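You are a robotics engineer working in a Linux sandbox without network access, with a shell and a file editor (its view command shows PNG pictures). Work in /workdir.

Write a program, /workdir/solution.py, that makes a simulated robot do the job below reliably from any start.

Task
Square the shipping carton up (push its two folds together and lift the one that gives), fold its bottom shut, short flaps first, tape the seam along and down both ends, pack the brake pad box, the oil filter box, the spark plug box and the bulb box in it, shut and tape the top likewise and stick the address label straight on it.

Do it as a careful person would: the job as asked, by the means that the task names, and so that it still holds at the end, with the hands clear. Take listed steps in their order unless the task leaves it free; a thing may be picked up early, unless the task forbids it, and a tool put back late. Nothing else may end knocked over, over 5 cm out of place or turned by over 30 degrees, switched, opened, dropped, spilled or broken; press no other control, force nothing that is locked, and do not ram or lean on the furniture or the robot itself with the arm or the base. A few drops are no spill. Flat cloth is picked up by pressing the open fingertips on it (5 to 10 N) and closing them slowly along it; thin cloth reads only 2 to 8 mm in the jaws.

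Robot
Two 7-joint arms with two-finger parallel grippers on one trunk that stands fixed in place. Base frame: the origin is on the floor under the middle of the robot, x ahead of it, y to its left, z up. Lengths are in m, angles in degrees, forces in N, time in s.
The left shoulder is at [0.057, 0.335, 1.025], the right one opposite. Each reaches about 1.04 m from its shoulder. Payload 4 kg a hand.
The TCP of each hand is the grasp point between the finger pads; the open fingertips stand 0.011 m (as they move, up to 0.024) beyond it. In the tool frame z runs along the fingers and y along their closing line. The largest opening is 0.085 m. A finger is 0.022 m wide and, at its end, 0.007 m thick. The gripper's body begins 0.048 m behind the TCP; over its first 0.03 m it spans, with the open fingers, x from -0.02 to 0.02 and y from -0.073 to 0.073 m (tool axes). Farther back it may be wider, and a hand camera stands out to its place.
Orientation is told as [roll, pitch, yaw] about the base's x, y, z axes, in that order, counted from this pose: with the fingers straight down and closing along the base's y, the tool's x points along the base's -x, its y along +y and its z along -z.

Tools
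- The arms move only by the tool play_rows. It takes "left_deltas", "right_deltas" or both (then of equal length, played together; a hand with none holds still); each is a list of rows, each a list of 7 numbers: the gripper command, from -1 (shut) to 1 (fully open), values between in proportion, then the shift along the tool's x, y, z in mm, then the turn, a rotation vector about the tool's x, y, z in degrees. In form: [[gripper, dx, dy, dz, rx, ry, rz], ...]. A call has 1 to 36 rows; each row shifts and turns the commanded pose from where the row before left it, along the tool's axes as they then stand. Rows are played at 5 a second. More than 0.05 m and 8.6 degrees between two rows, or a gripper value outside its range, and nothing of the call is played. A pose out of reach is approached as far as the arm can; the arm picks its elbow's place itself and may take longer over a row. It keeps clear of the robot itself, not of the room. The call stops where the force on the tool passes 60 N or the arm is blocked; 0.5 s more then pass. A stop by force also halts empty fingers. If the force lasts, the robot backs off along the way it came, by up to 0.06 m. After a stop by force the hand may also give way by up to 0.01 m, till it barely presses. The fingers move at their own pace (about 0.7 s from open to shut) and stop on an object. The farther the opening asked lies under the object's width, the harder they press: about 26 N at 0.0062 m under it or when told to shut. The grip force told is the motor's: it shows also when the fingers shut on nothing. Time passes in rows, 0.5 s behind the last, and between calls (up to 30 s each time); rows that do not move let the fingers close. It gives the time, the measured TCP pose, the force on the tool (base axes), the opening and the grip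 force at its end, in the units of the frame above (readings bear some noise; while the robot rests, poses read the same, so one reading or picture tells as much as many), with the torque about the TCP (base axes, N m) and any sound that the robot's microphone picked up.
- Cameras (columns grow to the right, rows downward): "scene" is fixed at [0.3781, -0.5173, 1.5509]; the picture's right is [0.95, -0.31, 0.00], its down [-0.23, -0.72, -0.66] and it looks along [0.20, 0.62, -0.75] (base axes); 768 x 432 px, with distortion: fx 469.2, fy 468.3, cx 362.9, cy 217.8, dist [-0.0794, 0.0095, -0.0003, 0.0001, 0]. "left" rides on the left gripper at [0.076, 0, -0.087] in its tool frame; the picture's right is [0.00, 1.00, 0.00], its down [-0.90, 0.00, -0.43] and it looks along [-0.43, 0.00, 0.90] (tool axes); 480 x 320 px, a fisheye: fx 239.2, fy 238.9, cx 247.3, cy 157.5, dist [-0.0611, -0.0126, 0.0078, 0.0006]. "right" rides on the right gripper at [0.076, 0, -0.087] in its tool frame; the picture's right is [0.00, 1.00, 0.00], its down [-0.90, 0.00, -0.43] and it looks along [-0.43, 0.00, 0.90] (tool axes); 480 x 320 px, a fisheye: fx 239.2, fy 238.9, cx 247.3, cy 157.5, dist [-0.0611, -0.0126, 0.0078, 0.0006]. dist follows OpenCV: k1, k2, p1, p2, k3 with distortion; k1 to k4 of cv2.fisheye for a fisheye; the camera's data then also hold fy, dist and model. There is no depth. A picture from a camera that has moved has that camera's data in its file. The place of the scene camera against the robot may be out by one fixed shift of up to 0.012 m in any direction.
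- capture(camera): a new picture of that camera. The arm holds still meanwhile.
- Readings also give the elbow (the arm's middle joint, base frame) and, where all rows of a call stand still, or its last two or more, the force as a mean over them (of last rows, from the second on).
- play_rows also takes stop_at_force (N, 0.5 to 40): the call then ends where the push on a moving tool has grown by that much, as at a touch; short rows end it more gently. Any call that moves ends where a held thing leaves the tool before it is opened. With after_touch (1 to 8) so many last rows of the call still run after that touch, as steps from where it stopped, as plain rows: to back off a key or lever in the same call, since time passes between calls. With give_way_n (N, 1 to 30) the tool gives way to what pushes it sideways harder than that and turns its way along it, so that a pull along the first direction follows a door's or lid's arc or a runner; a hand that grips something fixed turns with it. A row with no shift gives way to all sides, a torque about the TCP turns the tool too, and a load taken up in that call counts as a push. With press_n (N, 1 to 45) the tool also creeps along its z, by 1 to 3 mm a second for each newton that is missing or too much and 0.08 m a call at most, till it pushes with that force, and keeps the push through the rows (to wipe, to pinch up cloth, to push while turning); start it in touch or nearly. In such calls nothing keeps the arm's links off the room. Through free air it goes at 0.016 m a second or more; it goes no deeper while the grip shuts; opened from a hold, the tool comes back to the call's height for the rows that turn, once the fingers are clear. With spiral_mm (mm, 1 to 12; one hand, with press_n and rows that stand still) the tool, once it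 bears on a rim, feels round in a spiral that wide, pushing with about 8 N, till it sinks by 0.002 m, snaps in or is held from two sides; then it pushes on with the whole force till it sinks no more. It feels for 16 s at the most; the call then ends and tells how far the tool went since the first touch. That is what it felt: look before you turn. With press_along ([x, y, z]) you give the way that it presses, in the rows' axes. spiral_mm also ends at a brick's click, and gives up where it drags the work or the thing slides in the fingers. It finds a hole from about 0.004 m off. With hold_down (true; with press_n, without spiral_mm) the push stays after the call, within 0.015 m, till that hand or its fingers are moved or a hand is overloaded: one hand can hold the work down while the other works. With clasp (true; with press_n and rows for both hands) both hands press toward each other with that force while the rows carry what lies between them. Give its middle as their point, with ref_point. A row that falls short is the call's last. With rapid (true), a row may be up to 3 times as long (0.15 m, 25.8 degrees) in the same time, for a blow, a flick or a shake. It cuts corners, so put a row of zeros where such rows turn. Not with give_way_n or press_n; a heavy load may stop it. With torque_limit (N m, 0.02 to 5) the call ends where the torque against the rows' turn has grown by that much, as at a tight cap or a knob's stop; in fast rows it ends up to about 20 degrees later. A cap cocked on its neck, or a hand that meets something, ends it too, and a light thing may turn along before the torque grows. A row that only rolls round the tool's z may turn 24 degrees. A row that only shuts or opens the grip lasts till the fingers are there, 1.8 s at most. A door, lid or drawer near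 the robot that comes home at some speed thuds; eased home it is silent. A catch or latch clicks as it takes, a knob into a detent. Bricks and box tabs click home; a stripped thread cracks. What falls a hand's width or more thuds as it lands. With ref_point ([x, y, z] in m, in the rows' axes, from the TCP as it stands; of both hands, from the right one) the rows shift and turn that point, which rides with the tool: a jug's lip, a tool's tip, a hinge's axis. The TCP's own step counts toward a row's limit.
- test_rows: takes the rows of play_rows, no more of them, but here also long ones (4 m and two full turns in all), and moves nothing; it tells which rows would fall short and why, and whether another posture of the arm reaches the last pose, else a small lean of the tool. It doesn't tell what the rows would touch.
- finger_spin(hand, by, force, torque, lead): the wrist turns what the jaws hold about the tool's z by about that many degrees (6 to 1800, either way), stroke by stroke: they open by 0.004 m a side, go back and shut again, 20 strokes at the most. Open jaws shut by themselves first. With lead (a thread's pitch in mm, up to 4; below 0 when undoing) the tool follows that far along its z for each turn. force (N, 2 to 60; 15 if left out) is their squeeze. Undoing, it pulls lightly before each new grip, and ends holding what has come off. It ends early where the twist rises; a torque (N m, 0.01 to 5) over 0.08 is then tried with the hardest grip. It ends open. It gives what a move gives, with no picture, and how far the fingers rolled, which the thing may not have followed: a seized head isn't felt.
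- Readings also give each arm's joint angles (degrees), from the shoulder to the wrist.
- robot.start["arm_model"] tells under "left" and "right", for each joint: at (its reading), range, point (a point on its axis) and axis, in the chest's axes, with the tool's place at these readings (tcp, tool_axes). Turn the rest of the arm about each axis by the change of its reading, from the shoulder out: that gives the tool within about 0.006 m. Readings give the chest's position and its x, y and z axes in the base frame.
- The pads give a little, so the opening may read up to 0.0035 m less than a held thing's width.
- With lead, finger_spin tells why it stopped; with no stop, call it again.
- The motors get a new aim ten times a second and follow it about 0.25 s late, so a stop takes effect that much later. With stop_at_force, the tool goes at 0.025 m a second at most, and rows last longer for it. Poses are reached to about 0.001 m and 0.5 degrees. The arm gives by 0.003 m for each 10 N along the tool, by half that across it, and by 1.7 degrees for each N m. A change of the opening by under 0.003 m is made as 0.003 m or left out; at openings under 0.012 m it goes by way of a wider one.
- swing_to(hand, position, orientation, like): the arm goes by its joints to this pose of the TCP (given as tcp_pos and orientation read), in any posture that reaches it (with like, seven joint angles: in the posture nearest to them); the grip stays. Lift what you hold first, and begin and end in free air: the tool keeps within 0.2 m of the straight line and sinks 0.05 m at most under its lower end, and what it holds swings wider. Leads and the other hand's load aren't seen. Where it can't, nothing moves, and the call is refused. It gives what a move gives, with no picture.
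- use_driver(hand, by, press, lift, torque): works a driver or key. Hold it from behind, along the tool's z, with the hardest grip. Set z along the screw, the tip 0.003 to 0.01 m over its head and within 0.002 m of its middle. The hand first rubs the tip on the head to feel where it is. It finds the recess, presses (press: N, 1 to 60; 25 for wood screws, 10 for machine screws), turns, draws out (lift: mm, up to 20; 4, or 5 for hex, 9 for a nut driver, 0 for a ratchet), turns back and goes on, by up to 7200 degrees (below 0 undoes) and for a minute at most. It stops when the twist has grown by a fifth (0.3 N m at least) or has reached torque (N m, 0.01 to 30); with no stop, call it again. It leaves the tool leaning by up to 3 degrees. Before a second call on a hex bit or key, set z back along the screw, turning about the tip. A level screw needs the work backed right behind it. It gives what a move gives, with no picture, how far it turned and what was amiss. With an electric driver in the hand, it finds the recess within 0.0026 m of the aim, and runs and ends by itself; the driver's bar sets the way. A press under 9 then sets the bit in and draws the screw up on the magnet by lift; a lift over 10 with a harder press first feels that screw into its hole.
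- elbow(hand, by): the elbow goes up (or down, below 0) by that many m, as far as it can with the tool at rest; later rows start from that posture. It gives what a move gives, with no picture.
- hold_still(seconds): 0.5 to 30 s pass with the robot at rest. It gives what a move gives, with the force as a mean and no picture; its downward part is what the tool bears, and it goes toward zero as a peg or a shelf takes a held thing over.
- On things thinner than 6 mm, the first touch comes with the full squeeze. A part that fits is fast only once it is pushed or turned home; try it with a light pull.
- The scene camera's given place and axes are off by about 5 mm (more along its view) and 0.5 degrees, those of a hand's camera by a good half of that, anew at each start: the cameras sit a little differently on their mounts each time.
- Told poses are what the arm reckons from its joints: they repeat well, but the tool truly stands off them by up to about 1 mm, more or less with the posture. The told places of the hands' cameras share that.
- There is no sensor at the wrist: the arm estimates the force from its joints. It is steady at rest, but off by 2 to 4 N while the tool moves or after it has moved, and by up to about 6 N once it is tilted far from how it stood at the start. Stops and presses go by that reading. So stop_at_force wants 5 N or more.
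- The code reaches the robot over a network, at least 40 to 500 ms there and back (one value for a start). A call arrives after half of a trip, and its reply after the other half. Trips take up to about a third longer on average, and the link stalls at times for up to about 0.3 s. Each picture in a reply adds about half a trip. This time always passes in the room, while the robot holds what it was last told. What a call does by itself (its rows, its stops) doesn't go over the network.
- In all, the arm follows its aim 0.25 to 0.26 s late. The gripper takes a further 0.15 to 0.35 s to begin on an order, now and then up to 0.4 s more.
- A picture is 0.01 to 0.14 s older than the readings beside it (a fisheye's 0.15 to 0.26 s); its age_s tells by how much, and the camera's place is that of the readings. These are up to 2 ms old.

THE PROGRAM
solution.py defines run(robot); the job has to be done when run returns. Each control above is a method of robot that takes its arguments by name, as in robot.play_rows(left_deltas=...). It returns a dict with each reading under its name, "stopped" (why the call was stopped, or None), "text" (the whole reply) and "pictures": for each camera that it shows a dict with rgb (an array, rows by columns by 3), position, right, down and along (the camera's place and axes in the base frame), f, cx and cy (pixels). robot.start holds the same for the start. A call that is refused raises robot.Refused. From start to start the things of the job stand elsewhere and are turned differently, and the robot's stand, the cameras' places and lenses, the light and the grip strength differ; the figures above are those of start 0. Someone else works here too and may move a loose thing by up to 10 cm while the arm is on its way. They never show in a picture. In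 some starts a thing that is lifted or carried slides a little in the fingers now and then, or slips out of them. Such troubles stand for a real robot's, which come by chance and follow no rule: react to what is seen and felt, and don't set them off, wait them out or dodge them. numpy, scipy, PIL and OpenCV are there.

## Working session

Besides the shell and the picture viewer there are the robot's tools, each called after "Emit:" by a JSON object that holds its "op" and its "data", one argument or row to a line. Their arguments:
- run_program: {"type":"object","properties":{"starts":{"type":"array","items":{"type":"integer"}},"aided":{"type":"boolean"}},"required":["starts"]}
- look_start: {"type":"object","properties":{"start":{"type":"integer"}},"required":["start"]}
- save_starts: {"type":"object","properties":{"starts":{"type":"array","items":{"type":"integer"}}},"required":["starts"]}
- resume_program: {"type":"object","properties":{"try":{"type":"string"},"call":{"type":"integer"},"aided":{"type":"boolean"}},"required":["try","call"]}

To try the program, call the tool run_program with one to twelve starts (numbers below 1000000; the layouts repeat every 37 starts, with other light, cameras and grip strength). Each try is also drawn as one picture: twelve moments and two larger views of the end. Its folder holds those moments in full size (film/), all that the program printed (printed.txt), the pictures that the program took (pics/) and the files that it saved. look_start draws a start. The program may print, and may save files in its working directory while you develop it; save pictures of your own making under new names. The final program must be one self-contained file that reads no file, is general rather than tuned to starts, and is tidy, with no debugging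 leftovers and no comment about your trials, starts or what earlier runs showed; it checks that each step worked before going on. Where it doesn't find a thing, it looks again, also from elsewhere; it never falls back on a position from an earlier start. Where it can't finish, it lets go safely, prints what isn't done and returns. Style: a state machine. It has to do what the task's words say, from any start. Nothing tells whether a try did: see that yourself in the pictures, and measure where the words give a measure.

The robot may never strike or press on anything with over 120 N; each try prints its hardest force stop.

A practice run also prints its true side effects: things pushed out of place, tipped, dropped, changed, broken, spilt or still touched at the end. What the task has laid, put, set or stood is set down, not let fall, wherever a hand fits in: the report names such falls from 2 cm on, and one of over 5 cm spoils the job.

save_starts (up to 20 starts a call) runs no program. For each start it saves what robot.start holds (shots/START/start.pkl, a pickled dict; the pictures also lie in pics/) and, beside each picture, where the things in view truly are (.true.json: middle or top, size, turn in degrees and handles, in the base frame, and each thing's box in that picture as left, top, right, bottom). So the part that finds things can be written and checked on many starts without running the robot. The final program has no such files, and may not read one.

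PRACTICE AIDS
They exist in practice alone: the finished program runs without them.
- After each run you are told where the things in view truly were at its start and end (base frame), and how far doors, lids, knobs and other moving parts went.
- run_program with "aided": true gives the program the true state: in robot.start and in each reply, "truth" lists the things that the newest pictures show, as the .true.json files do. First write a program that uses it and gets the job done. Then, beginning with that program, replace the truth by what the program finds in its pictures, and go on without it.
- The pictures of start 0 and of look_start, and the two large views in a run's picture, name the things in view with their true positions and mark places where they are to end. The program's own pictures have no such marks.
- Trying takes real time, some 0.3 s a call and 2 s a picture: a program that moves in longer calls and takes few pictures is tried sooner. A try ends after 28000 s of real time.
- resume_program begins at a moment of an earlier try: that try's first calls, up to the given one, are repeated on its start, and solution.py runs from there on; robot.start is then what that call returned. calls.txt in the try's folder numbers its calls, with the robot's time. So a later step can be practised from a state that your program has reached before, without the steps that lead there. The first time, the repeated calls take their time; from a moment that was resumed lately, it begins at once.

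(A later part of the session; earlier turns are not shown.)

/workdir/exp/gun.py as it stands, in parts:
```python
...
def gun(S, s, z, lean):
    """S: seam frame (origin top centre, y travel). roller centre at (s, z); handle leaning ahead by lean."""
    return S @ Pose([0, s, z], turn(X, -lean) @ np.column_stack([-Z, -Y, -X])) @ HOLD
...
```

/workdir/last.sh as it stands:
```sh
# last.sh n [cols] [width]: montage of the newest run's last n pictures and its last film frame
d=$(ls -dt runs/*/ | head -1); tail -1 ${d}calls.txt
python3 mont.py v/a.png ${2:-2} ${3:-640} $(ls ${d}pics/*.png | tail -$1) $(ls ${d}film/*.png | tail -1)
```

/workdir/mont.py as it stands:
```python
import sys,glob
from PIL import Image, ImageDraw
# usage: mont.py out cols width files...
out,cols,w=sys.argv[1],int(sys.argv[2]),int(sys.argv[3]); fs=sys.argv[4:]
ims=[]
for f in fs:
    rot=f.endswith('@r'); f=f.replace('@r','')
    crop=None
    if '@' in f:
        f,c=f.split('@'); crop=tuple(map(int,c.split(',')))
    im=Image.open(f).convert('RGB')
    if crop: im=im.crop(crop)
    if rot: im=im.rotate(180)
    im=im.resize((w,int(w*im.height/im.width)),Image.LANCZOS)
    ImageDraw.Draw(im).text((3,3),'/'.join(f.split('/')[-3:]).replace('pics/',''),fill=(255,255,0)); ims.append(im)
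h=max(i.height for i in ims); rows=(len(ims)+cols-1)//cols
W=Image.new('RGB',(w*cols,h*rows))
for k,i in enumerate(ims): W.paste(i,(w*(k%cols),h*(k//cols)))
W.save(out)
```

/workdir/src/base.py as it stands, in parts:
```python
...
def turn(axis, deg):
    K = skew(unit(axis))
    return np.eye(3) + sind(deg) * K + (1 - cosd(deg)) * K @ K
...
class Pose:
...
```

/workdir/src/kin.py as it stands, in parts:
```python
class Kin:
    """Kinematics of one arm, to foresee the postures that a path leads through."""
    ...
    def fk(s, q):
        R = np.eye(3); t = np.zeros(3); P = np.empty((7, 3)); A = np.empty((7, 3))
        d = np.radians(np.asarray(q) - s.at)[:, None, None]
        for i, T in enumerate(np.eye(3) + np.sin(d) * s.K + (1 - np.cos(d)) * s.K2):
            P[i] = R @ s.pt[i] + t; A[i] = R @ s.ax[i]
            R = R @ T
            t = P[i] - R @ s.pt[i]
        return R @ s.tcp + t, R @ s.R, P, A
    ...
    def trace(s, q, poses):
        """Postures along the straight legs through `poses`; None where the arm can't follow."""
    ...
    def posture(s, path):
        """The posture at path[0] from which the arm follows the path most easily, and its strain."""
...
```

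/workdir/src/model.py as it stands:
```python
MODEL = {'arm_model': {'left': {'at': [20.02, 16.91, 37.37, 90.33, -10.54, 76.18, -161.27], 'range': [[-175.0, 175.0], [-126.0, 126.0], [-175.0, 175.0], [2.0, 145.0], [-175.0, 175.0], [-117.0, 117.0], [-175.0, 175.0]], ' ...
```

```bash
cd /workdir && cat src/kin.py src/cam.py src/dbg.py && cat exp/gun.py exp/e10.py
```

```text
class Kin:
    """Kinematics of one arm, to foresee the postures that a path leads through."""
    def __init__(s, start, hand):
        m = start['arm_model'][hand]
        o = np.array(start['chest position']); A = np.array(start['chest axes']).T
        s.side = SIDE[hand]
        s.at = np.array(m['at']); s.lo, s.hi = np.array(m['range']).T
        s.pt = np.array(m['point']) @ A.T + o; s.ax = np.array([unit(a) for a in m['axis']]) @ A.T
        s.tcp = A @ m['tcp'] + o; s.R = Rot.from_matrix(A @ np.array(m['tool_axes']).T).as_matrix()
        s.K = np.array([skew(a) for a in s.ax]); s.K2 = s.K @ s.K
    def fk(s, q):
        R = np.eye(3); t = np.zeros(3); P = np.empty((7, 3)); A = np.empty((7, 3))
        d = np.radians(np.asarray(q) - s.at)[:, None, None]
        for i, T in enumerate(np.eye(3) + np.sin(d) * s.K + (1 - np.cos(d)) * s.K2):
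            P[i] = R @ s.pt[i] + t; A[i] = R @ s.ax[i]
            R = R @ T
            t = P[i] - R @ s.pt[i]
        return R @ s.tcp + t, R @ s.R, P, A
    def ik(s, goal, q, fixed=()):
        q = np.array(q, float)
        for _ in range(40):
            p, R, P, A = s.fk(q)
            e = np.r_[goal.p - p, 0.3 * Rot.from_matrix(goal.R @ R.T).as_rotvec()]
            if np.linalg.norm(e) < 5e-4: return q
            J = np.vstack([np.cross(A, p - P).T, 0.3 * A.T])
            J[:, list(fixed)] = 0
            dq = np.degrees(J.T @ np.linalg.solve(J @ J.T + 1e-4 * np.eye(6), e))
            q = np.clip(q + dq * min(1, 25 / max(1e-9, abs(dq).max())), s.lo, s.hi)
    def trace(s, q, poses):
        """Postures along the straight legs through `poses`; None where the arm can't follow."""
        a = Pose(*s.fk(q)[:2]); out = [np.array(q, float)]
        for b in poses:
            for c in between(a, b, steps(a, b, 0.04, 8)):
                out.append(s.ik(c, out[-1]))
                if out[-1] is None: return None
            a = b
        return out
    def strain(s, qs):
        """How awkward the worst of these postures is; from 10 on it is not to be taken."""
        if qs is None: return 1e3
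        worst = 0
        for q in qs:
            P = s.fk(q)[2]; out = s.side * P[3, 1]
            room = np.minimum(q - s.lo, s.hi - q)
            c = np.sum(np.maximum(0, 12 - room) ** 2) / 10 + (q[2] / 70) ** 2 + (q[4] / 130) ** 4 + max(0, 0.2 - out) * 10 + max(0, 1.05 - P[3, 2]) * 60
            if s.side > 0: c += (max(0, out - 0.33) / 0.019) ** 2
            worst = max(worst, c)
        return worst
    def posture(s, path):
        """The posture at path[0] from which the arm follows the path most easily, and its strain."""
        best = (1e3, None)
        rng = np.random.default_rng(0)
        for n in range(40):
            seed = rng.uniform([-60, 10, -70, 40, -90, -60, -150], [60, 80, 60, 130, 60, 100, 150])
            q = s.ik(path[0], seed if n > 2 else [20, 45, 0, 80, -10, 65, 110 * ((n + 1) % 3 - 1)], fixed=[2])
            if q is not None and s.strain([q]) < best[0]:
                c = s.strain(s.trace(q, path[1:]))
                if c < best[0]: best = (c, q)
            if best[0] < 0.3: break
        return best
class View:
    """A picture with its camera: maps between base-frame points and pixels."""
    def __init__(s, pic):
        s.rgb = np.asarray(pic['rgb'], np.uint8)
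        s.eye = np.array(pic['position'], float)
        s.R = np.column_stack([pic['right'], pic['down'], pic['along']]).astype(float)
        s.f = np.array([pic['f'], pic.get('fy', pic['f'])], float)
        s.c = np.array([pic['cx'], pic['cy']], float)
        s.dist = np.array(pic.get('dist', np.zeros(5)), float)
        s.fisheye = pic.get('model') == 'fisheye'
    def project(s, P):
        Q = (np.asarray(P, float) - s.eye) @ s.R
        k = s.dist
        if s.fisheye:
            r = np.maximum(np.hypot(Q[..., 0], Q[..., 1]), 1e-9)
            t = np.arctan2(r, Q[..., 2]); t2 = np.minimum(t, 1.3) ** 2
            d = t * (1 + t2 * (k[0] + t2 * (k[1] + t2 * (k[2] + t2 * k[3]))))
            xy = Q[..., :2] * (d / r)[..., None]
        else:
            z = np.maximum(Q[..., 2], 1e-3); x = Q[..., 0] / z; y = Q[..., 1] / z
            r2 = np.minimum(x * x + y * y, 2.0); g = 1 + r2 * (k[0] + r2 * (k[1] + r2 * k[4]))
            xy = np.stack([x * g + 2 * k[2] * x * y + k[3] * (r2 + 2 * x * x), y * g + k[2] * (r2 + 2 * y * y) + 2 * k[3] * x * y], -1)
        return xy * s.f + s.c
    def rays(s, px):
        px = np.asarray(px, float); K = np.array([[s.f[0], 0, s.c[0]], [0, s.f[1], s.c[1]], [0, 0, 1]])
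        und = cv2.fisheye.undistortPoints if s.fisheye else cv2.undistortPoints
        xy = und(px.reshape(-1, 1, 2), K, s.dist).reshape(-1, 2)
        d = np.c_[xy, np.ones(len(xy))] @ s.R.T
        return (d / np.linalg.norm(d, axis=1, keepdims=True)).reshape(px.shape[:-1] + (3,))
    def on_level(s, px, z):
        d = s.rays(px)
        return s.eye + d * ((z - s.eye[2]) / d[..., 2])[..., None]
    def sample(s, P, img=None):
        px = s.project(P).astype(np.float32)
        return cv2.remap(s.rgb if img is None else img, px[..., 0], px[..., 1], cv2.INTER_LINEAR)
np.set_printoptions(precision=4, suppress=True, linewidth=200)
def truth(r): return {t['name'].replace('shipping carton ', ''): t for t in r.get('truth', [])}
def stat(b, tag, hands=HANDS):
    T = truth(b.last)
    s = '%s t=%.1f ' % (tag, b.last['clock'])
    for h in hands:
        s += '| %s e=%s F=%s ' % (h[0], np.round((b.pose(h).p - b.cmd[h].p) * 1000, 1).tolist(), b.last[h + '_force'])
    s += '| ' + ' '.join('%s=%g' % (''.join(w[0] for w in n.replace('back', 'K').split()), t['now']) for n, t in sorted(T.items()) if abs(t.get('now', 0)) > 0.5)
    if 'shipping carton' in T: t = T['shipping carton']; s += ' C=%s %g %g' % (t['centre'], t['yaw'], t['tilt'])
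    print(s)
def snap(b, cam):
    r = b.r.capture(camera=cam)
    if 'truth' in r: b.last['truth'] = r['truth']
    return View(r['pictures'][cam])
def arms(b): print([(np.round(b.joints(h)).astype(int).tolist(), np.round(b.last[h + '_elbow'], 2).tolist()) for h in HANDS])
HOLD = Pose([-0.185, 0.0335, 0.0], turn(Y, -30) @ axes(-Z, X), 0.0)
def gun_true(T):
    t = T['red tape gun']; R = turn(Z, t['yaw'])
    return Pose(vec(*t['handles'][0]) + R @ vec(0.234, -0.0335, 0), R)
def gun(S, s, z, lean):
    """S: seam frame (origin top centre, y travel). roller centre at (s, z); handle leaning ahead by lean."""
    return S @ Pose([0, s, z], turn(X, -lean) @ np.column_stack([-Z, -Y, -X])) @ HOLD
def holder(S, s, z, w, lean=25, x=0.0):
    return S @ tip_at([x, s, z], axes([0, -sind(lean), -cosd(lean)], -Y), w, x=-0.011)
def rep(b, tag):
    g = truth(b.last).get('red tape gun'); I = (b.pose('right') @ HOLD.inv()).inv()
    if g is None: return print(tag, 'gun unseen')
    c, h = I @ g['centre'], I @ g['handles'][0]
    print(tag, 'droop %.1f pry %.1f' % (np.degrees(np.arctan2(h[2] - c[2], c[0] - h[0])), np.degrees(np.arctan2(c[1] - h[1], c[0] - h[0])) - 10.3), np.round(h * 1000), b.last['right_gripper_width'], b.last['right_grasp_force'])
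def run(robot):
    b = Bot(robot)
    H = Pose([0.781, -0.4455, 0.769]) @ HOLD
    b.move(right=[(H + 0.08 * Z).jaws(0.05), H.jaws(0.05)], speed=0.1)
    b.move(right=H); b.holding.add('right'); snap(b, 'right')
    rep(b, 'grip')
    b.move(right=H + 0.03 * Z, speed=0.04); rep(b, 'lift')
    b.move(right=(H + 0.28 * Z).about(H.p + 0.28 * Z, X, 50)); rep(b, 'up')
    S = Pose([0.566, -0.0815, 0.916], turn(Z, 18))
    path = [gun(S, -0.17, 0.03, -5), gun(S, -0.126, -0.055, -10), gun(S, -0.126, 0.012, -5), gun(S, 0, 0.012, 20), gun(S, 0.126, 0.012, 50), gun(S, 0.126, -0.055, 55)]
    b.reach(right=path); rep(b, 'ready'); arms(b)
    b.move(left=[holder(S, 0.085, 0.07, 0.085), holder(S, 0.085, 0.012, 0.085), holder(S, 0.085, 0.006, 0.065), holder(S, 0.085, 0.0, 0.045), holder(S, 0.085, -0.016, 0.045)], speed=0.05)
    snap(b, 'left'); snap(b, 'right'); stat(b, 'held')
```

```bash
cd /workdir && cat exp/e6.py; echo ------; cat exp/e7.py; echo ------; cat exp/e9.py; echo -----; cat dev.py; cat runs/032_start5/calls.txt | tail -30; cat runs/032_start5/printed.txt
```

```text
def run(robot):
    b = Bot(robot)
    snap(b, 'scene')
    C = Pose([0.6145, 0.010, TABLE]); W = 0.03; S = 0.09
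    def LH(y, z, lean): return C @ tip_at([0, y, z], axes([0, -sind(lean), -cosd(lean)], Y), 0.05, x=-0.011)
    def RH(y, z, w=W, side=1): return C @ tip_at([0, y, z], axes([0, sind(20), -cosd(20)], X), w, y=side * w / 2)
    def both(t, f=None):
        sh = -np.interp(t, [10, 60], [0, S])
        if f is None: f = np.interp(t, [2, 6, 15, 40, 80], [0.008, 0.014, 0.013, 0.007, 0.002])
        A = vec(0.11 + sh, 0.0035); Cc = A + vec(-0.22 - 0.15 * cosd(t), 0.15 * sind(t)); d = unit(A - Cc)
        lean = np.interp(t, [40, 90], [5, 33])
        return LH(A[0] - f * d[0] + 0.0035 * sind(t), 0.0016 + 0.022 * sind(lean), lean), RH(*(Cc + f * d - vec(0.0035 * sind(t), np.interp(t, [50, 85], [0, 0.005]))))
    def roof(t, dip): return RH(-0.11 - S - 0.15 * cosd(t) + 0.026, 0.007 + 0.15 * sind(t) - dip, 0.06, -1)
    l, r = both(2, -0.01)
    b.move(left=l + 0.08 * Z, right=r + 0.08 * Z)
    b.move(left=[l, both(2)[0]], right=[r, both(2)[1]], speed=0.06)
    w = [both(t) for t in np.linspace(2, 94, 30)[1:]]
    b.move(left=[x[0] for x in w], right=[x[1] for x in w]); stat(b, 'open')
    b.move(right=RH(-0.11 - S - 0.15 * cosd(95) + 0.026, 0.157 - 0.011, W, -1), speed=0.04); stat(b, 'pressed')
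    b.move(right=[RH(-0.11 - S - 0.15 * cosd(96) + 0.026, 0.157 - 0.011, w, -1) for w in np.linspace(W, 0.06, 7)]); stat(b, 'widened')
    b.move(left=[b.cmd['left'] + vec(0, 0.02, 0.02), b.cmd['left'] + vec(0, 0.10, 0.24)]); stat(b, 'left away')
    b.move(right=[roof(t, np.interp(t, [100, 130], [0.011, 0.004])) for t in np.linspace(96, 131, 12)]); stat(b, 'peak')
    b.last = robot.hold_still(seconds=10)
    b.move(right=[roof(t, np.interp(t, [90, 130], [0.004, 0.004])) for t in np.linspace(131, 90, 12)]); stat(b, 'back')
    b.move(right=[roof(85, -0.008), roof(80, -0.05)], speed=0.04); stat(b, 'free')
    print([(b.joints(h).tolist(), b.last[h + '_elbow']) for h in HANDS])
------
def clasp(K, side, spot, m, tilt, gap, w=0.05):
    R = axes(-side * cosd(tilt) * Y - sind(tilt) * m, m)
    return K @ tip_at(spot + side * (0.1135 + gap) * Y + np.sign(tilt) * 0.011 * m, R, w, x=np.sign(tilt) * 0.011)
def run(robot):
    b = Bot(robot)
    snap(b, 'scene')
    def K(f, x, y, lift=0): return Pose([x, y, TABLE + 0.0785 * abs(sind(f)) + 0.1245 * abs(cosd(f)) + lift], turn(Y, f)), np.interp(f, [90, 180], [20, 3])
    m = turn(Y, -90 + 20) @ Z; spot = vec(-0.005, 0, -0.01)
    def go(Ks, gap, dz=0, **kw): b.move(**{h: [clasp(k, s, spot, m, t, gap) + dz * Z for k, t in Ks] for h, s in zip(HANDS, (1, -1))}, **kw)
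    K0 = K(90, 0.615, -0.082)
    Ks = [K(f, np.interp(f, [90, 180], [0.615, 0.57]), -0.082, 0.008) for f in np.linspace(90, 180, 16)]
    b.reach(**{h: [clasp(K0[0], s, spot, m, 20, 0.03) + 0.15 * Z] + [clasp(k, s, spot, m, t, 0.02) for k, t in Ks] for h, s in SIDE.items()}); arms(b)
    go([K0], 0.015); arms(b)
    go([K0], -0.005, speed=0.03); stat(b, 'clasp')
    go([K(f, np.interp(f, [90, 180], [0.615, 0.57]), -0.082, 0.008) for f in np.linspace(90, 180, 16)], -0.005); stat(b, 'turned'); arms(b)
    K1 = K(180, 0.57, -0.082)
    go([K1], -0.005, speed=0.02); stat(b, 'down')
    go([K1], 0.03, speed=0.05); stat(b, 'free')
    snap(b, 'scene')
------
def support(R, w, n):
    """Offset from the TCP to the fingertip corner that lies foremost against normal n."""
    c = vec(0.011, w / 2 + 0.007, 0) * -np.clip(R.T @ n * 20, -1, 1) + tip_reach(w) * Z
    return R @ c
def on_flap(hinge, out, a, r, R, dip, w=0.0):
    along, normal = cosd(a) * Z - sind(a) * out, sind(a) * Z + cosd(a) * out
    return Pose(hinge + r * along + (0.0035 - dip) * normal - support(R, w, normal), R, w)
def run(robot):
    b = Bot(robot)
    K = Pose([0.569, -0.084, 0.864])
    def long(s, a, dip=0.004):
        R = axes([0.1 if s > 0 else 0.35, -s * 0.6, -1], X)
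        return K @ on_flap(vec(s * 0.075, s * 0.012, 0.0483), s * X, a, np.interp(a, [20, 80], [0.062, 0.045]), R, dip, 0.002)
    snap(b, 'scene')
    def short(s, a, dip=0.004):
        lean = np.interp(a, [90, 150], [18, 8])
        return K @ on_flap(vec(0, s * 0.11, 0.0445), s * Y, a, 0.052, axes(-cosd(lean) * Z - sind(lean) * s * Y, s * Y), dip, 0.02)
    def sweep0(a0, a1): b.move(**{h: [short(s, a) for a in np.linspace(a0, a1, int(abs(a1 - a0) / 10) + 2)] for h, s in SIDE.items()})
    sweep0(0, 152); b.last = robot.hold_still(seconds=6); stat(b, 'held'); sweep0(152, 70)
    b.move(**{h: b.cmd[h] + vec(0, s * 0.1, 0.12) for h, s in SIDE.items()}); stat(b, 'free', [])
    b.reach(**{h: [long(s, 0, -0.03) + 0.05 * Z, long(s, 0), long(s, 85)] for h, s in SIDE.items()})
    snap(b, 'left'); snap(b, 'right')
    def sweep(a0, a1): b.move(**{h: [long(s, a) for a in np.linspace(a0, a1, int(abs(a1 - a0) / 10) + 1)] for h, s in SIDE.items()})
    b.move(**{h: long(s, 0, -0.012) for h, s in SIDE.items()})
    for a, c in ((0, 20), (20, 40), (40, 86)):
        sweep(a, c); stat(b, 'a%d' % c)
        if abs(b.force('left')[0]) > 22: return
    b.last = robot.hold_still(seconds=6)
    sweep(86, 30); stat(b, 'back', [])
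    b.move(**{h: b.cmd[h] + vec(0, s * 0.1, 0.08) for h, s in SIDE.items()}); stat(b, 'free', [])
-----
exec(open('/workdir/src/base.py').read()); exec(open('/workdir/src/kin.py').read()); exec(open('/workdir/src/cam.py').read())
import pickle, json, glob, sys
from PIL import Image
np.set_printoptions(precision=4,suppress=True,linewidth=170)
def load(f):
    d=json.load(open(f.replace('.png','.json'))); d['rgb']=np.array(Image.open(f).convert('RGB')); return View(d)
def top(v,x0,x1,y0,y1,z,res,grid=0.1):
    xs=np.arange(x1,x0,-res); ys=np.arange(y1,y0,-res)
    X,Y=np.meshgrid(xs,ys,indexing='ij')
    im=v.sample(np.stack([X,Y,np.full_like(X,z)],-1)).copy()
    if grid:
      for x in np.arange(np.ceil(x0/grid)*grid,x1,grid):
        for y in np.arange(np.ceil(y0/grid)*grid,y1,grid):
            cv2.circle(im,(int(round((y1-y)/res)),int(round((x1-x)/res))),1,(0,255,255),-1)
        cv2.putText(im,'%.2f'%x,(0,int((x1-x)/res)),0,0.33,(255,255,0))
      for y in np.arange(np.ceil(y0/grid)*grid,y1,grid*2): cv2.putText(im,'%.2f'%y,(int((y1-y)/res)-12,im.shape[0]-3),0,0.33,(255,255,0))
    return im
def tile(ims,cols,f):
    h=max(i.shape[0] for i in ims); w=max(i.shape[1] for i in ims); rows=(len(ims)+cols-1)//cols
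    W=np.zeros((rows*h,cols*w,3),np.uint8)
    for k,i in enumerate(ims):
        if i.ndim==2: i=np.dstack([i]*3)
        W[h*(k//cols):h*(k//cols)+i.shape[0],w*(k%cols):w*(k%cols)+i.shape[1]]=i
    Image.fromarray(W).save(f)
def truths(n):
    T={}
    for f in glob.glob('/workdir/shots/%d/pics/*.true.json'%n):
        for t in json.load(open(f))['things']: T[t['name']]=t
    return T
27 91.4 s capture
28 92.5 s play_rows
29 92.6 s capture
30 96.8 s play_rows
31 103.4 s hold_still
32 106.3 s play_rows
33 107.8 s play_rows
34 111.2 s play_rows
35 111.3 s capture
36 111.5 s capture
37 112.9 s play_rows
38 114.6 s play_rows
39 115.9 s play_rows
40 117.6 s play_rows
41 124.2 s hold_still
42 126.1 s play_rows
43 127.7 s play_rows
44 127.8 s capture
45 129.8 s play_rows
46 132.9 s play_rows
47 134.7 s play_rows
48 137.6 s play_rows
49 140.0 s play_rows
50 140.3 s capture
51 140.5 s capture
52 143.9 s play_rows
53 145.3 s play_rows
54 145.5 s capture
55 147.0 s play_rows
56 149.2 s play_rows
grip droop 0.2 pry 0.6 [-235.   33.   -0.] 0.022 40.4
lift droop -0.1 pry 0.6 [-235.   33.   -0.] 0.022 41.6
up droop 0.4 pry 0.2 [-235.   33.   -0.] 0.022 40.9
Traceback (most recent call last):
  File "solution.py", line 255, in run
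    b.reach(right=path); rep(b, 'ready'); arms(b)
    ~~~~~~~^^^^^^^^^^^^
  File "solution.py", line 118, in reach
    if c > best + 1: s.swing(h, path[0], q)
                     ~~~~~~~^^^^^^^^^^^^^^^
  File "solution.py", line 106, in swing
    s.last = s.r.swing_to(hand=h, position=pose.p.tolist(), orientation=to_rpy(pose.R).tolist(), like=[float(q) for q in like])
             ~~~~~~~~~~~~^^^^^^^^^^^^^^^^^^^^^^^^^^^^^^^^^^^^^^^^^^^^^^^^^^^^^^^^^^^^^^^^^^^^^^^^^^^^^^^^^^^^^^^^^^^^^^^^^^^^^^
Refused: it found no way there; nothing moved
```

View /workdir/start0/pics/000_scene.png

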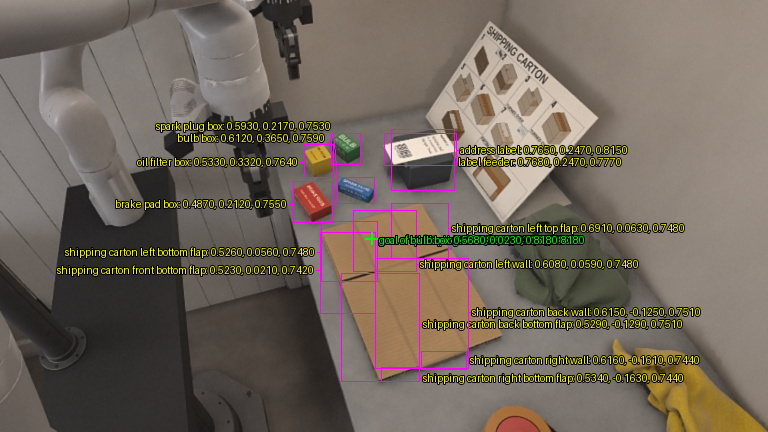

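```bash
cd /workdir && sh last.sh 1; cat shots/5/pics/*scene*.true.json | head -150
```

```text
56 149.2 s play_rows
{"time_s": 0.0, "things": [{"name": "shipping carton", "centre": [0.615, 0.01, 0.742], "size": [0.22, 0.096, 0.004], "yaw": -90.0, "tilt": 0, "foot_top_z": [0.74, 0.743]}, {"name": "brake pad box", "centre": [0.491, 0.229, 0.755], "size": [0.09, 0.052, 0.03], "yaw": 143.0, "tilt": 0, "foot_top_z": [0.74, 0.77], "box": [276, 204, 324, 233]}, {"name": "shipping carton inside", "top": [0.572, 0.01, 0.818], "size": [0.208, 0.138], "yaw": -90.0}, {"name": "oil filter box", "centre": [0.52, 0.335, 0.764], "size": [0.052, 0.052, 0.048], "yaw": -102.0, "tilt": 0, "foot_top_z": [0.74, 0.788], "box": [277, 167, 306, 201]}, {"name": "spark plug box", "centre": [0.605, 0.215, 0.753], "size": [0.085, 0.026, 0.026], "yaw": -90.0, "tilt": 0, "foot_top_z": [0.74, 0.766], "box": [336, 189, 366, 223]}, {"name": "bulb box", "centre": [0.61, 0.335, 0.759], "size": [0.07, 0.042, 0.038], "yaw": -81.0, "tilt": 0, "foot_top_z": [0.74, 0.778], "box": [312, 158, 345, 191]}, {"name": "address label", "centre": [0.762, 0.255, 0.815], "size": [0.072, 0.16, 0.0], "yaw": -90.0, "tilt": 0, "foot_top_z": [0.814, 0.816], "box": [365, 135, 441, 167]}, {"name": "shipping carton back bottom flap", "centre": [0.528, -0.14, 0.751], "handles": [[0.498, -0.176, 0.751]], "moves": "turns", "axis": [0.0, -1.0, 0.0], "pivot": [0.566, -0.14, 0.751], "now": 0.0, "shut_open": [90.0, 0.0], "box": [361, 288, 469, 400]}, {"name": "shipping carton right bottom flap", "centre": [0.532, -0.175, 0.744], "handles": [[0.502, -0.151, 0.744]], "moves": "turns", "axis": [0.0, 1.0, -0.03], "pivot": [0.57, -0.175, 0.744], "now": -0.0, "shut_open": [90.0, 0.0], "box": [431, 378, 468, 400]}, {"name": "shipping carton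 front bottom flap", "centre": [0.528, 0.01, 0.742], "handles": [[0.498, 0.045, 0.742]], "moves": "turns", "axis": [0.0, 1.0, 0.0], "pivot": [0.566, 0.01, 0.742], "now": 0.0, "shut_open": [90.0, 0.0], "box": [324, 255, 394, 334]}, {"name": "shipping carton left bottom flap", "centre": [0.532, 0.045, 0.748], "handles": [[0.502, 0.021, 0.749]], "moves": "turns", "axis": [0.0, -1.0, 0.03], "pivot": [0.57, 0.045, 0.748], "now": 0.0, "shut_open": [90.0, 0.0], "box": [326, 241, 398, 302]}, {"name": "shipping carton back wall", "centre": [0.614, -0.14, 0.751], "moves": "turns", "axis": [-1.0, 0.0, 0.0], "pivot": [0.614, -0.25, 0.749], "now": 178.0, "shut_open": [90.0, 0.0], "box": [395, 267, 517, 380]}, {"name": "shipping carton right wall", "centre": [0.614, -0.175, 0.744], "moves": "turns", "axis": [-1.0, 0.0, 0.0], "pivot": [0.614, -0.1, 0.743], "now": 2.0, "shut_open": [90.0, 0.0], "box": [470, 355, 513, 380]}, {"name": "shipping carton left wall", "centre": [0.615, 0.045, 0.748], "moves": "turns", "axis": [-1.0, 0.0, 0.0], "pivot": [0.614, -0.03, 0.749], "now": 2.0, "shut_open": [90.0, 0.0], "box": [357, 225, 437, 286]}, {"name": "label feeder", "centre": [0.765, 0.255, 0.777], "size": [0.12, 0.118, 0.075], "yaw": -90.0, "tilt": 0, "foot_top_z": [0.74, 0.815], "box": [380, 133, 440, 198]}, {"name": "shipping carton back top flap", "centre": [0.701, -0.14, 0.751], "handles": [[0.731, -0.14, 0.751]], "moves": "turns", "axis": [0.0, 1.0, 0.0], "pivot": [0.663, -0.14, 0.751], "now": 0.0, "shut_open": [90.0, 0.0], "box": [439, 255, 548, 352]}]}
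```

View /workdir/v/a.png

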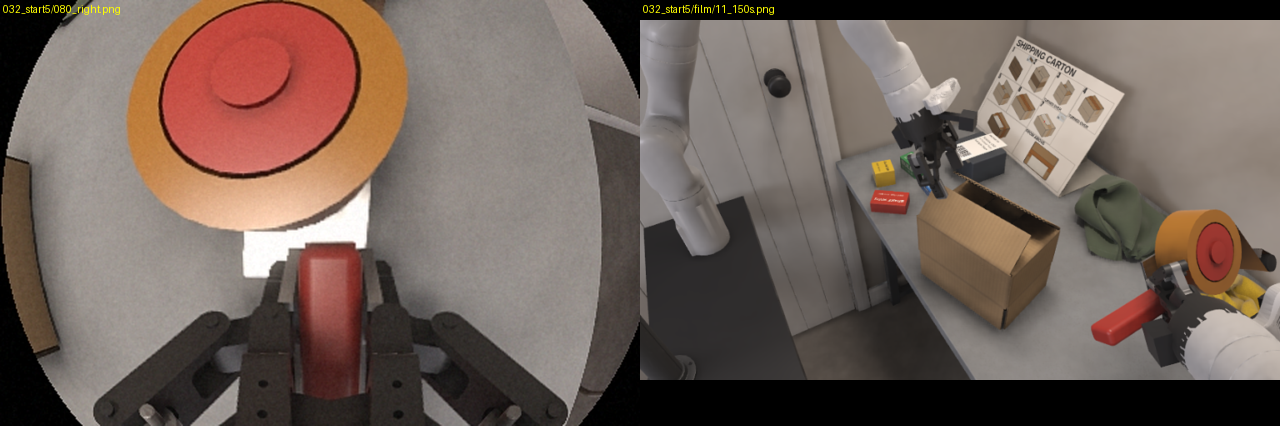

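```bash
cd /workdir && ls v exp runs; ls runs/032_start5/* | head -60
```

```text
exp:
e1.py
e10.py
e2.py
e3.py
e4.py
e5.py
e5b.py
e6.py
e7.py
e8.py
e8b.py
e9.py
gun.py
t.py

runs:
003_start0
004_start0
005_start0
006_start5
007_start5
008_start5
009_start5
010_start5
011_start5
012_start5
013_start5
014_start1
015_start0
015_start1
015_start2
015_start3
015_start4
015_start5
015_start6
015_start7
016_start5
017_start5
018_start5
019_start5
020_start5
021_start5
022_start5
023_start5
024_start5
025_start5
026_start5
027_start5
028_start5
029_start5
030_start5
031_start5
032_start5

v:
a.png
all0.png
all1.png
all2.png
card.png
runs/032_start5/calls.txt
runs/032_start5/film.png
runs/032_start5/printed.txt
runs/032_start5/solution.py

runs/032_start5/film:
00_126s.png
01_126s.png
02_133s.png
03_133s.png
04_133s.png
05_140s.png
06_140s.png
07_149s.png
08_149s.png
09_149s.png
10_150s.png
11_150s.png

runs/032_start5/pics:
077_right.json
077_right.png
080_right.json
080_right.png
```

```bash
cd /workdir && ls runs/00[345]*/pics/*.png runs/01[0-4]*/pics/*.png | tr '\n' ' '
```

```text
runs/003_start0/pics/000_left.png runs/003_start0/pics/000_right.png runs/003_start0/pics/000_scene.png runs/003_start0/pics/002_right.png runs/003_start0/pics/005_left.png runs/003_start0/pics/007_right.png runs/003_start0/pics/010_right.png runs/003_start0/pics/011_scene.png runs/004_start0/pics/000_left.png runs/004_start0/pics/000_right.png runs/004_start0/pics/000_scene.png runs/004_start0/pics/002_left.png runs/004_start0/pics/005_left.png runs/004_start0/pics/007_left.png runs/004_start0/pics/009_left.png runs/004_start0/pics/012_left.png runs/004_start0/pics/016_right.png runs/004_start0/pics/018_right.png runs/004_start0/pics/020_right.png runs/004_start0/pics/022_right.png runs/004_start0/pics/025_right.png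 runs/004_start0/pics/027_right.png runs/005_start0/pics/000_left.png runs/005_start0/pics/000_right.png runs/005_start0/pics/000_scene.png runs/005_start0/pics/005_right.png runs/005_start0/pics/007_right.png runs/005_start0/pics/010_right.png runs/005_start0/pics/015_right.png runs/005_start0/pics/018_right.png runs/005_start0/pics/021_right.png runs/005_start0/pics/023_left.png runs/005_start0/pics/026_left.png runs/005_start0/pics/028_left.png runs/005_start0/pics/030_left.png runs/005_start0/pics/032_left.png runs/005_start0/pics/035_left.png runs/005_start0/pics/036_scene.png runs/010_start5/pics/006_right.png runs/013_start5/pics/006_right.png runs/013_start5/pics/008_right.png runs/013_start5/pics/011_right.png runs/013_start5/pics/013_left.png runs/013_start5/pics/016_left.png runs/013_start5/pics/018_left.png runs/013_start5/pics/021_left.png runs/014_start1/pics/000_left.png runs/014_start1/pics/000_right.png runs/014_start1/pics/000_scene.png runs/014_start1/pics/005_right.png runs/014_start1/pics/012_left.png runs/014_start1/pics/021_left.png runs/014_start1/pics/022_scene.png runs/014_start1/pics/027_left.png runs/014_start1/pics/031_left.png runs/014_start1/pics/033_scene.png 
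```

View /workdir/v/card.png

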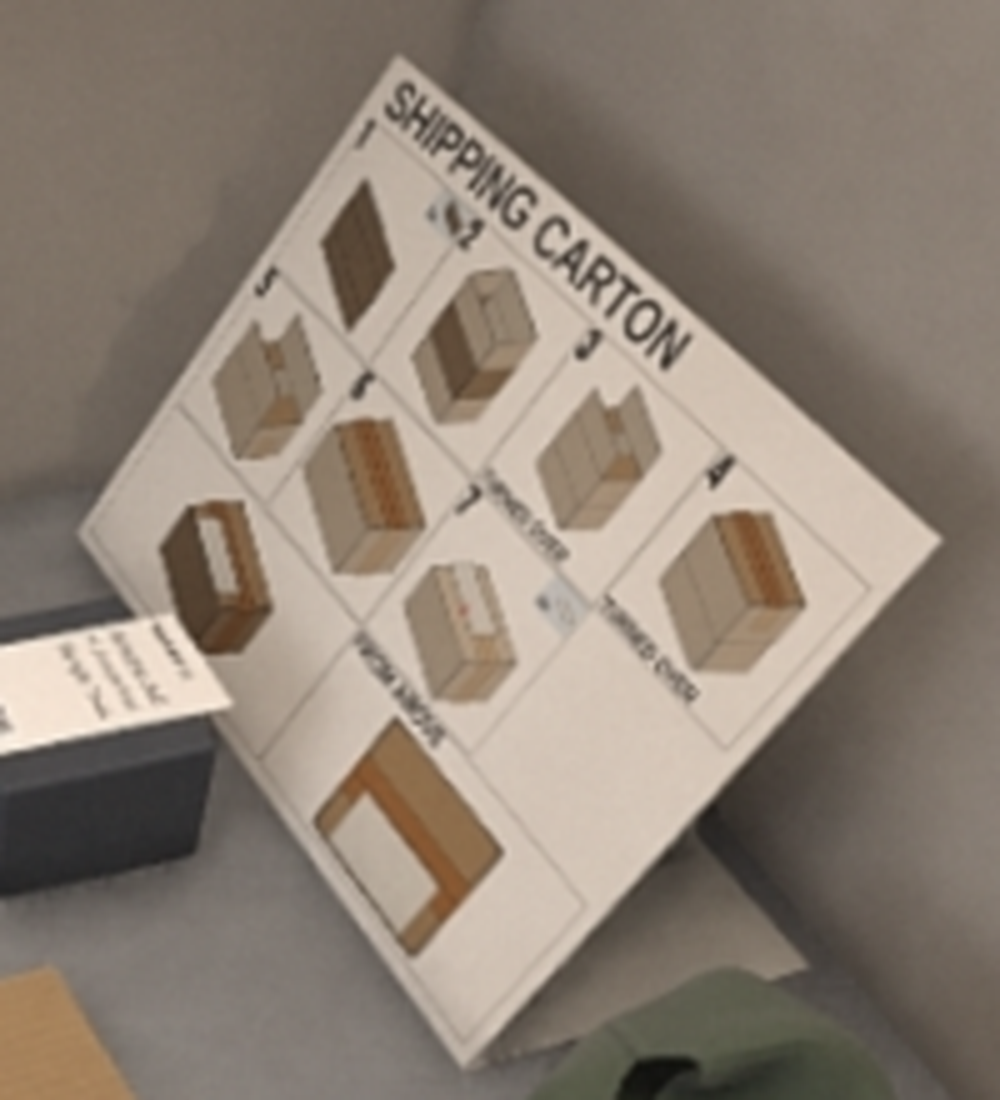

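```bash
cd /workdir && python3 mont.py v/a.png 3 640 runs/004_start0/pics/016_right.png runs/004_start0/pics/018_right.png runs/004_start0/pics/020_right.png runs/004_start0/pics/022_right.png runs/004_start0/pics/025_right.png runs/005_start0/pics/023_left.png runs/005_start0/pics/026_left.png runs/005_start0/pics/028_left.png runs/005_start0/pics/030_left.png runs/005_start0/pics/032_left.png runs/014_start1/pics/021_left.png runs/014_start1/pics/027_left.png
```

```text
(no output)
```

View /workdir/v/a.png

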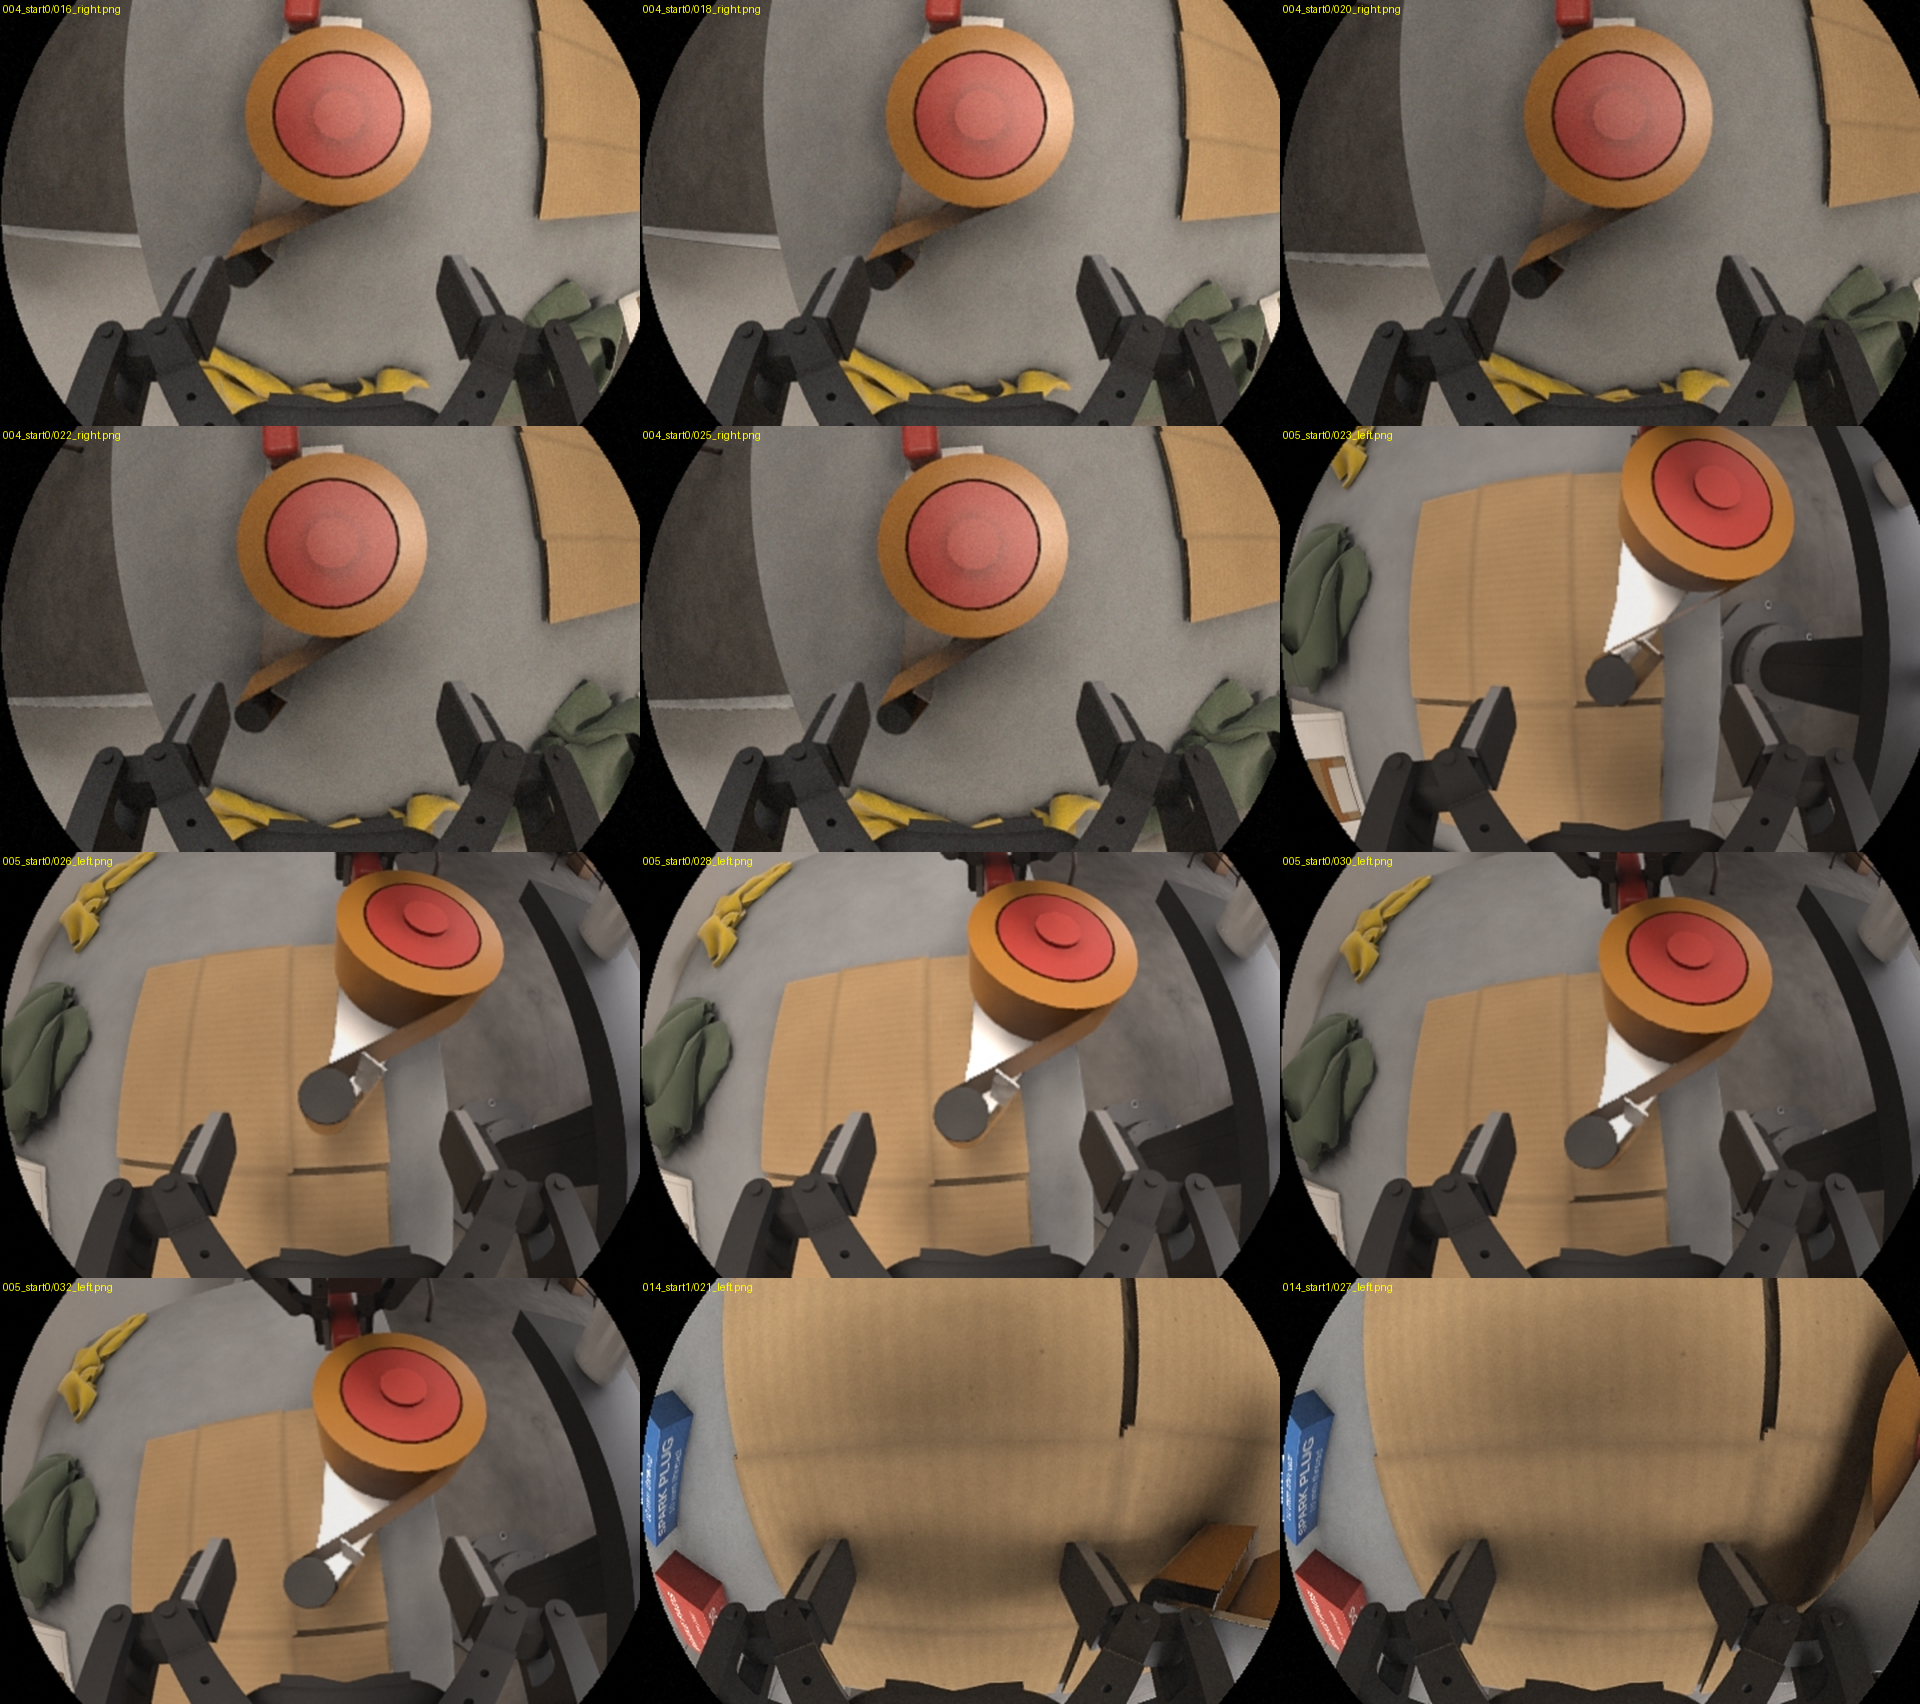

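```bash
cd /workdir && cat > t.py <<'E'
exec(open('dev.py').read()); exec(open('src/model.py').read()); exec(open('exp/gun.py').read())
k=Kin(MODEL,'right'); print(k.lo,k.hi)
S = Pose([0.566, -0.0815, 0.916], turn(Z, 18))
path = [gun(S, -0.17, 0.03, -5), gun(S, -0.126, -0.055, -10), gun(S, -0.126, 0.012, -5), gun(S, 0, 0.012, 20), gun(S, 0.126, 0.012, 50), gun(S, 0.126, -0.055, 55)]
c,q=k.posture(path); print(c,q)
for p in path:
    q=k.trace(q,[p])[-1]; print(p, np.round(p.R[:,2],2), np.round(q), np.round(k.fk(q)[2][3],2), np.round(k.fk(q)[2][5],2))
E
python3 t.py
```

```text
[-175. -126. -175.    2. -175. -117. -175.] [175. 126. 175. 145. 175. 117. 175.]
3.403228825194879 [ 38.6312  10.5146  56.9401 114.0781  91.6895 -37.8047  94.9277]
<[0.6338, -0.2903, 1.1274] [170.1, 59.6, -170.6]> [ 0.81  0.31 -0.5 ] [ 39.  11.  57. 114.  92. -38.  95.] [ 0.13 -0.29  1.44] [ 0.38 -0.39  1.28]
<[0.6251, -0.2633, 1.0374] [160.6, 58.5, -178.7]> [ 0.8   0.35 -0.49] [ 34.  22.  54. 125.  68. -49. 114.] [ 0.2  -0.25  1.41] [ 0.38 -0.37  1.19]
<[0.6202, -0.2484, 1.1094] [170.1, 59.6, -170.6]> [ 0.81  0.31 -0.5 ] [ 45.   9.  54. 119.  83. -30. 101.] [ 0.12 -0.29  1.44] [ 0.37 -0.34  1.26]
<[0.5562, -0.0513, 1.1133] [-143.9, 54.5, -131.4]> [ 0.88  0.1  -0.47] [108.  27.  85. 116.  24.   4. 147.] [ 0.01 -0.14  1.4 ] [ 0.28 -0.08  1.26]
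<[0.4899, 0.1526, 1.0726] [-112.8, 33.8, -109.0]> [ 0.94 -0.1  -0.32] [110.  57.  72.  86.  21.  39. 147.] [-0.05  0.01  1.25] [0.2  0.18 1.17]
<[0.4862, 0.1642, 0.9946] [-109.3, 29.8, -107.2]> [ 0.95 -0.12 -0.29] [109.  67.  70.  85.  20.  37. 143.] [-0.06  0.04  1.18] [0.19 0.2  1.08]
```

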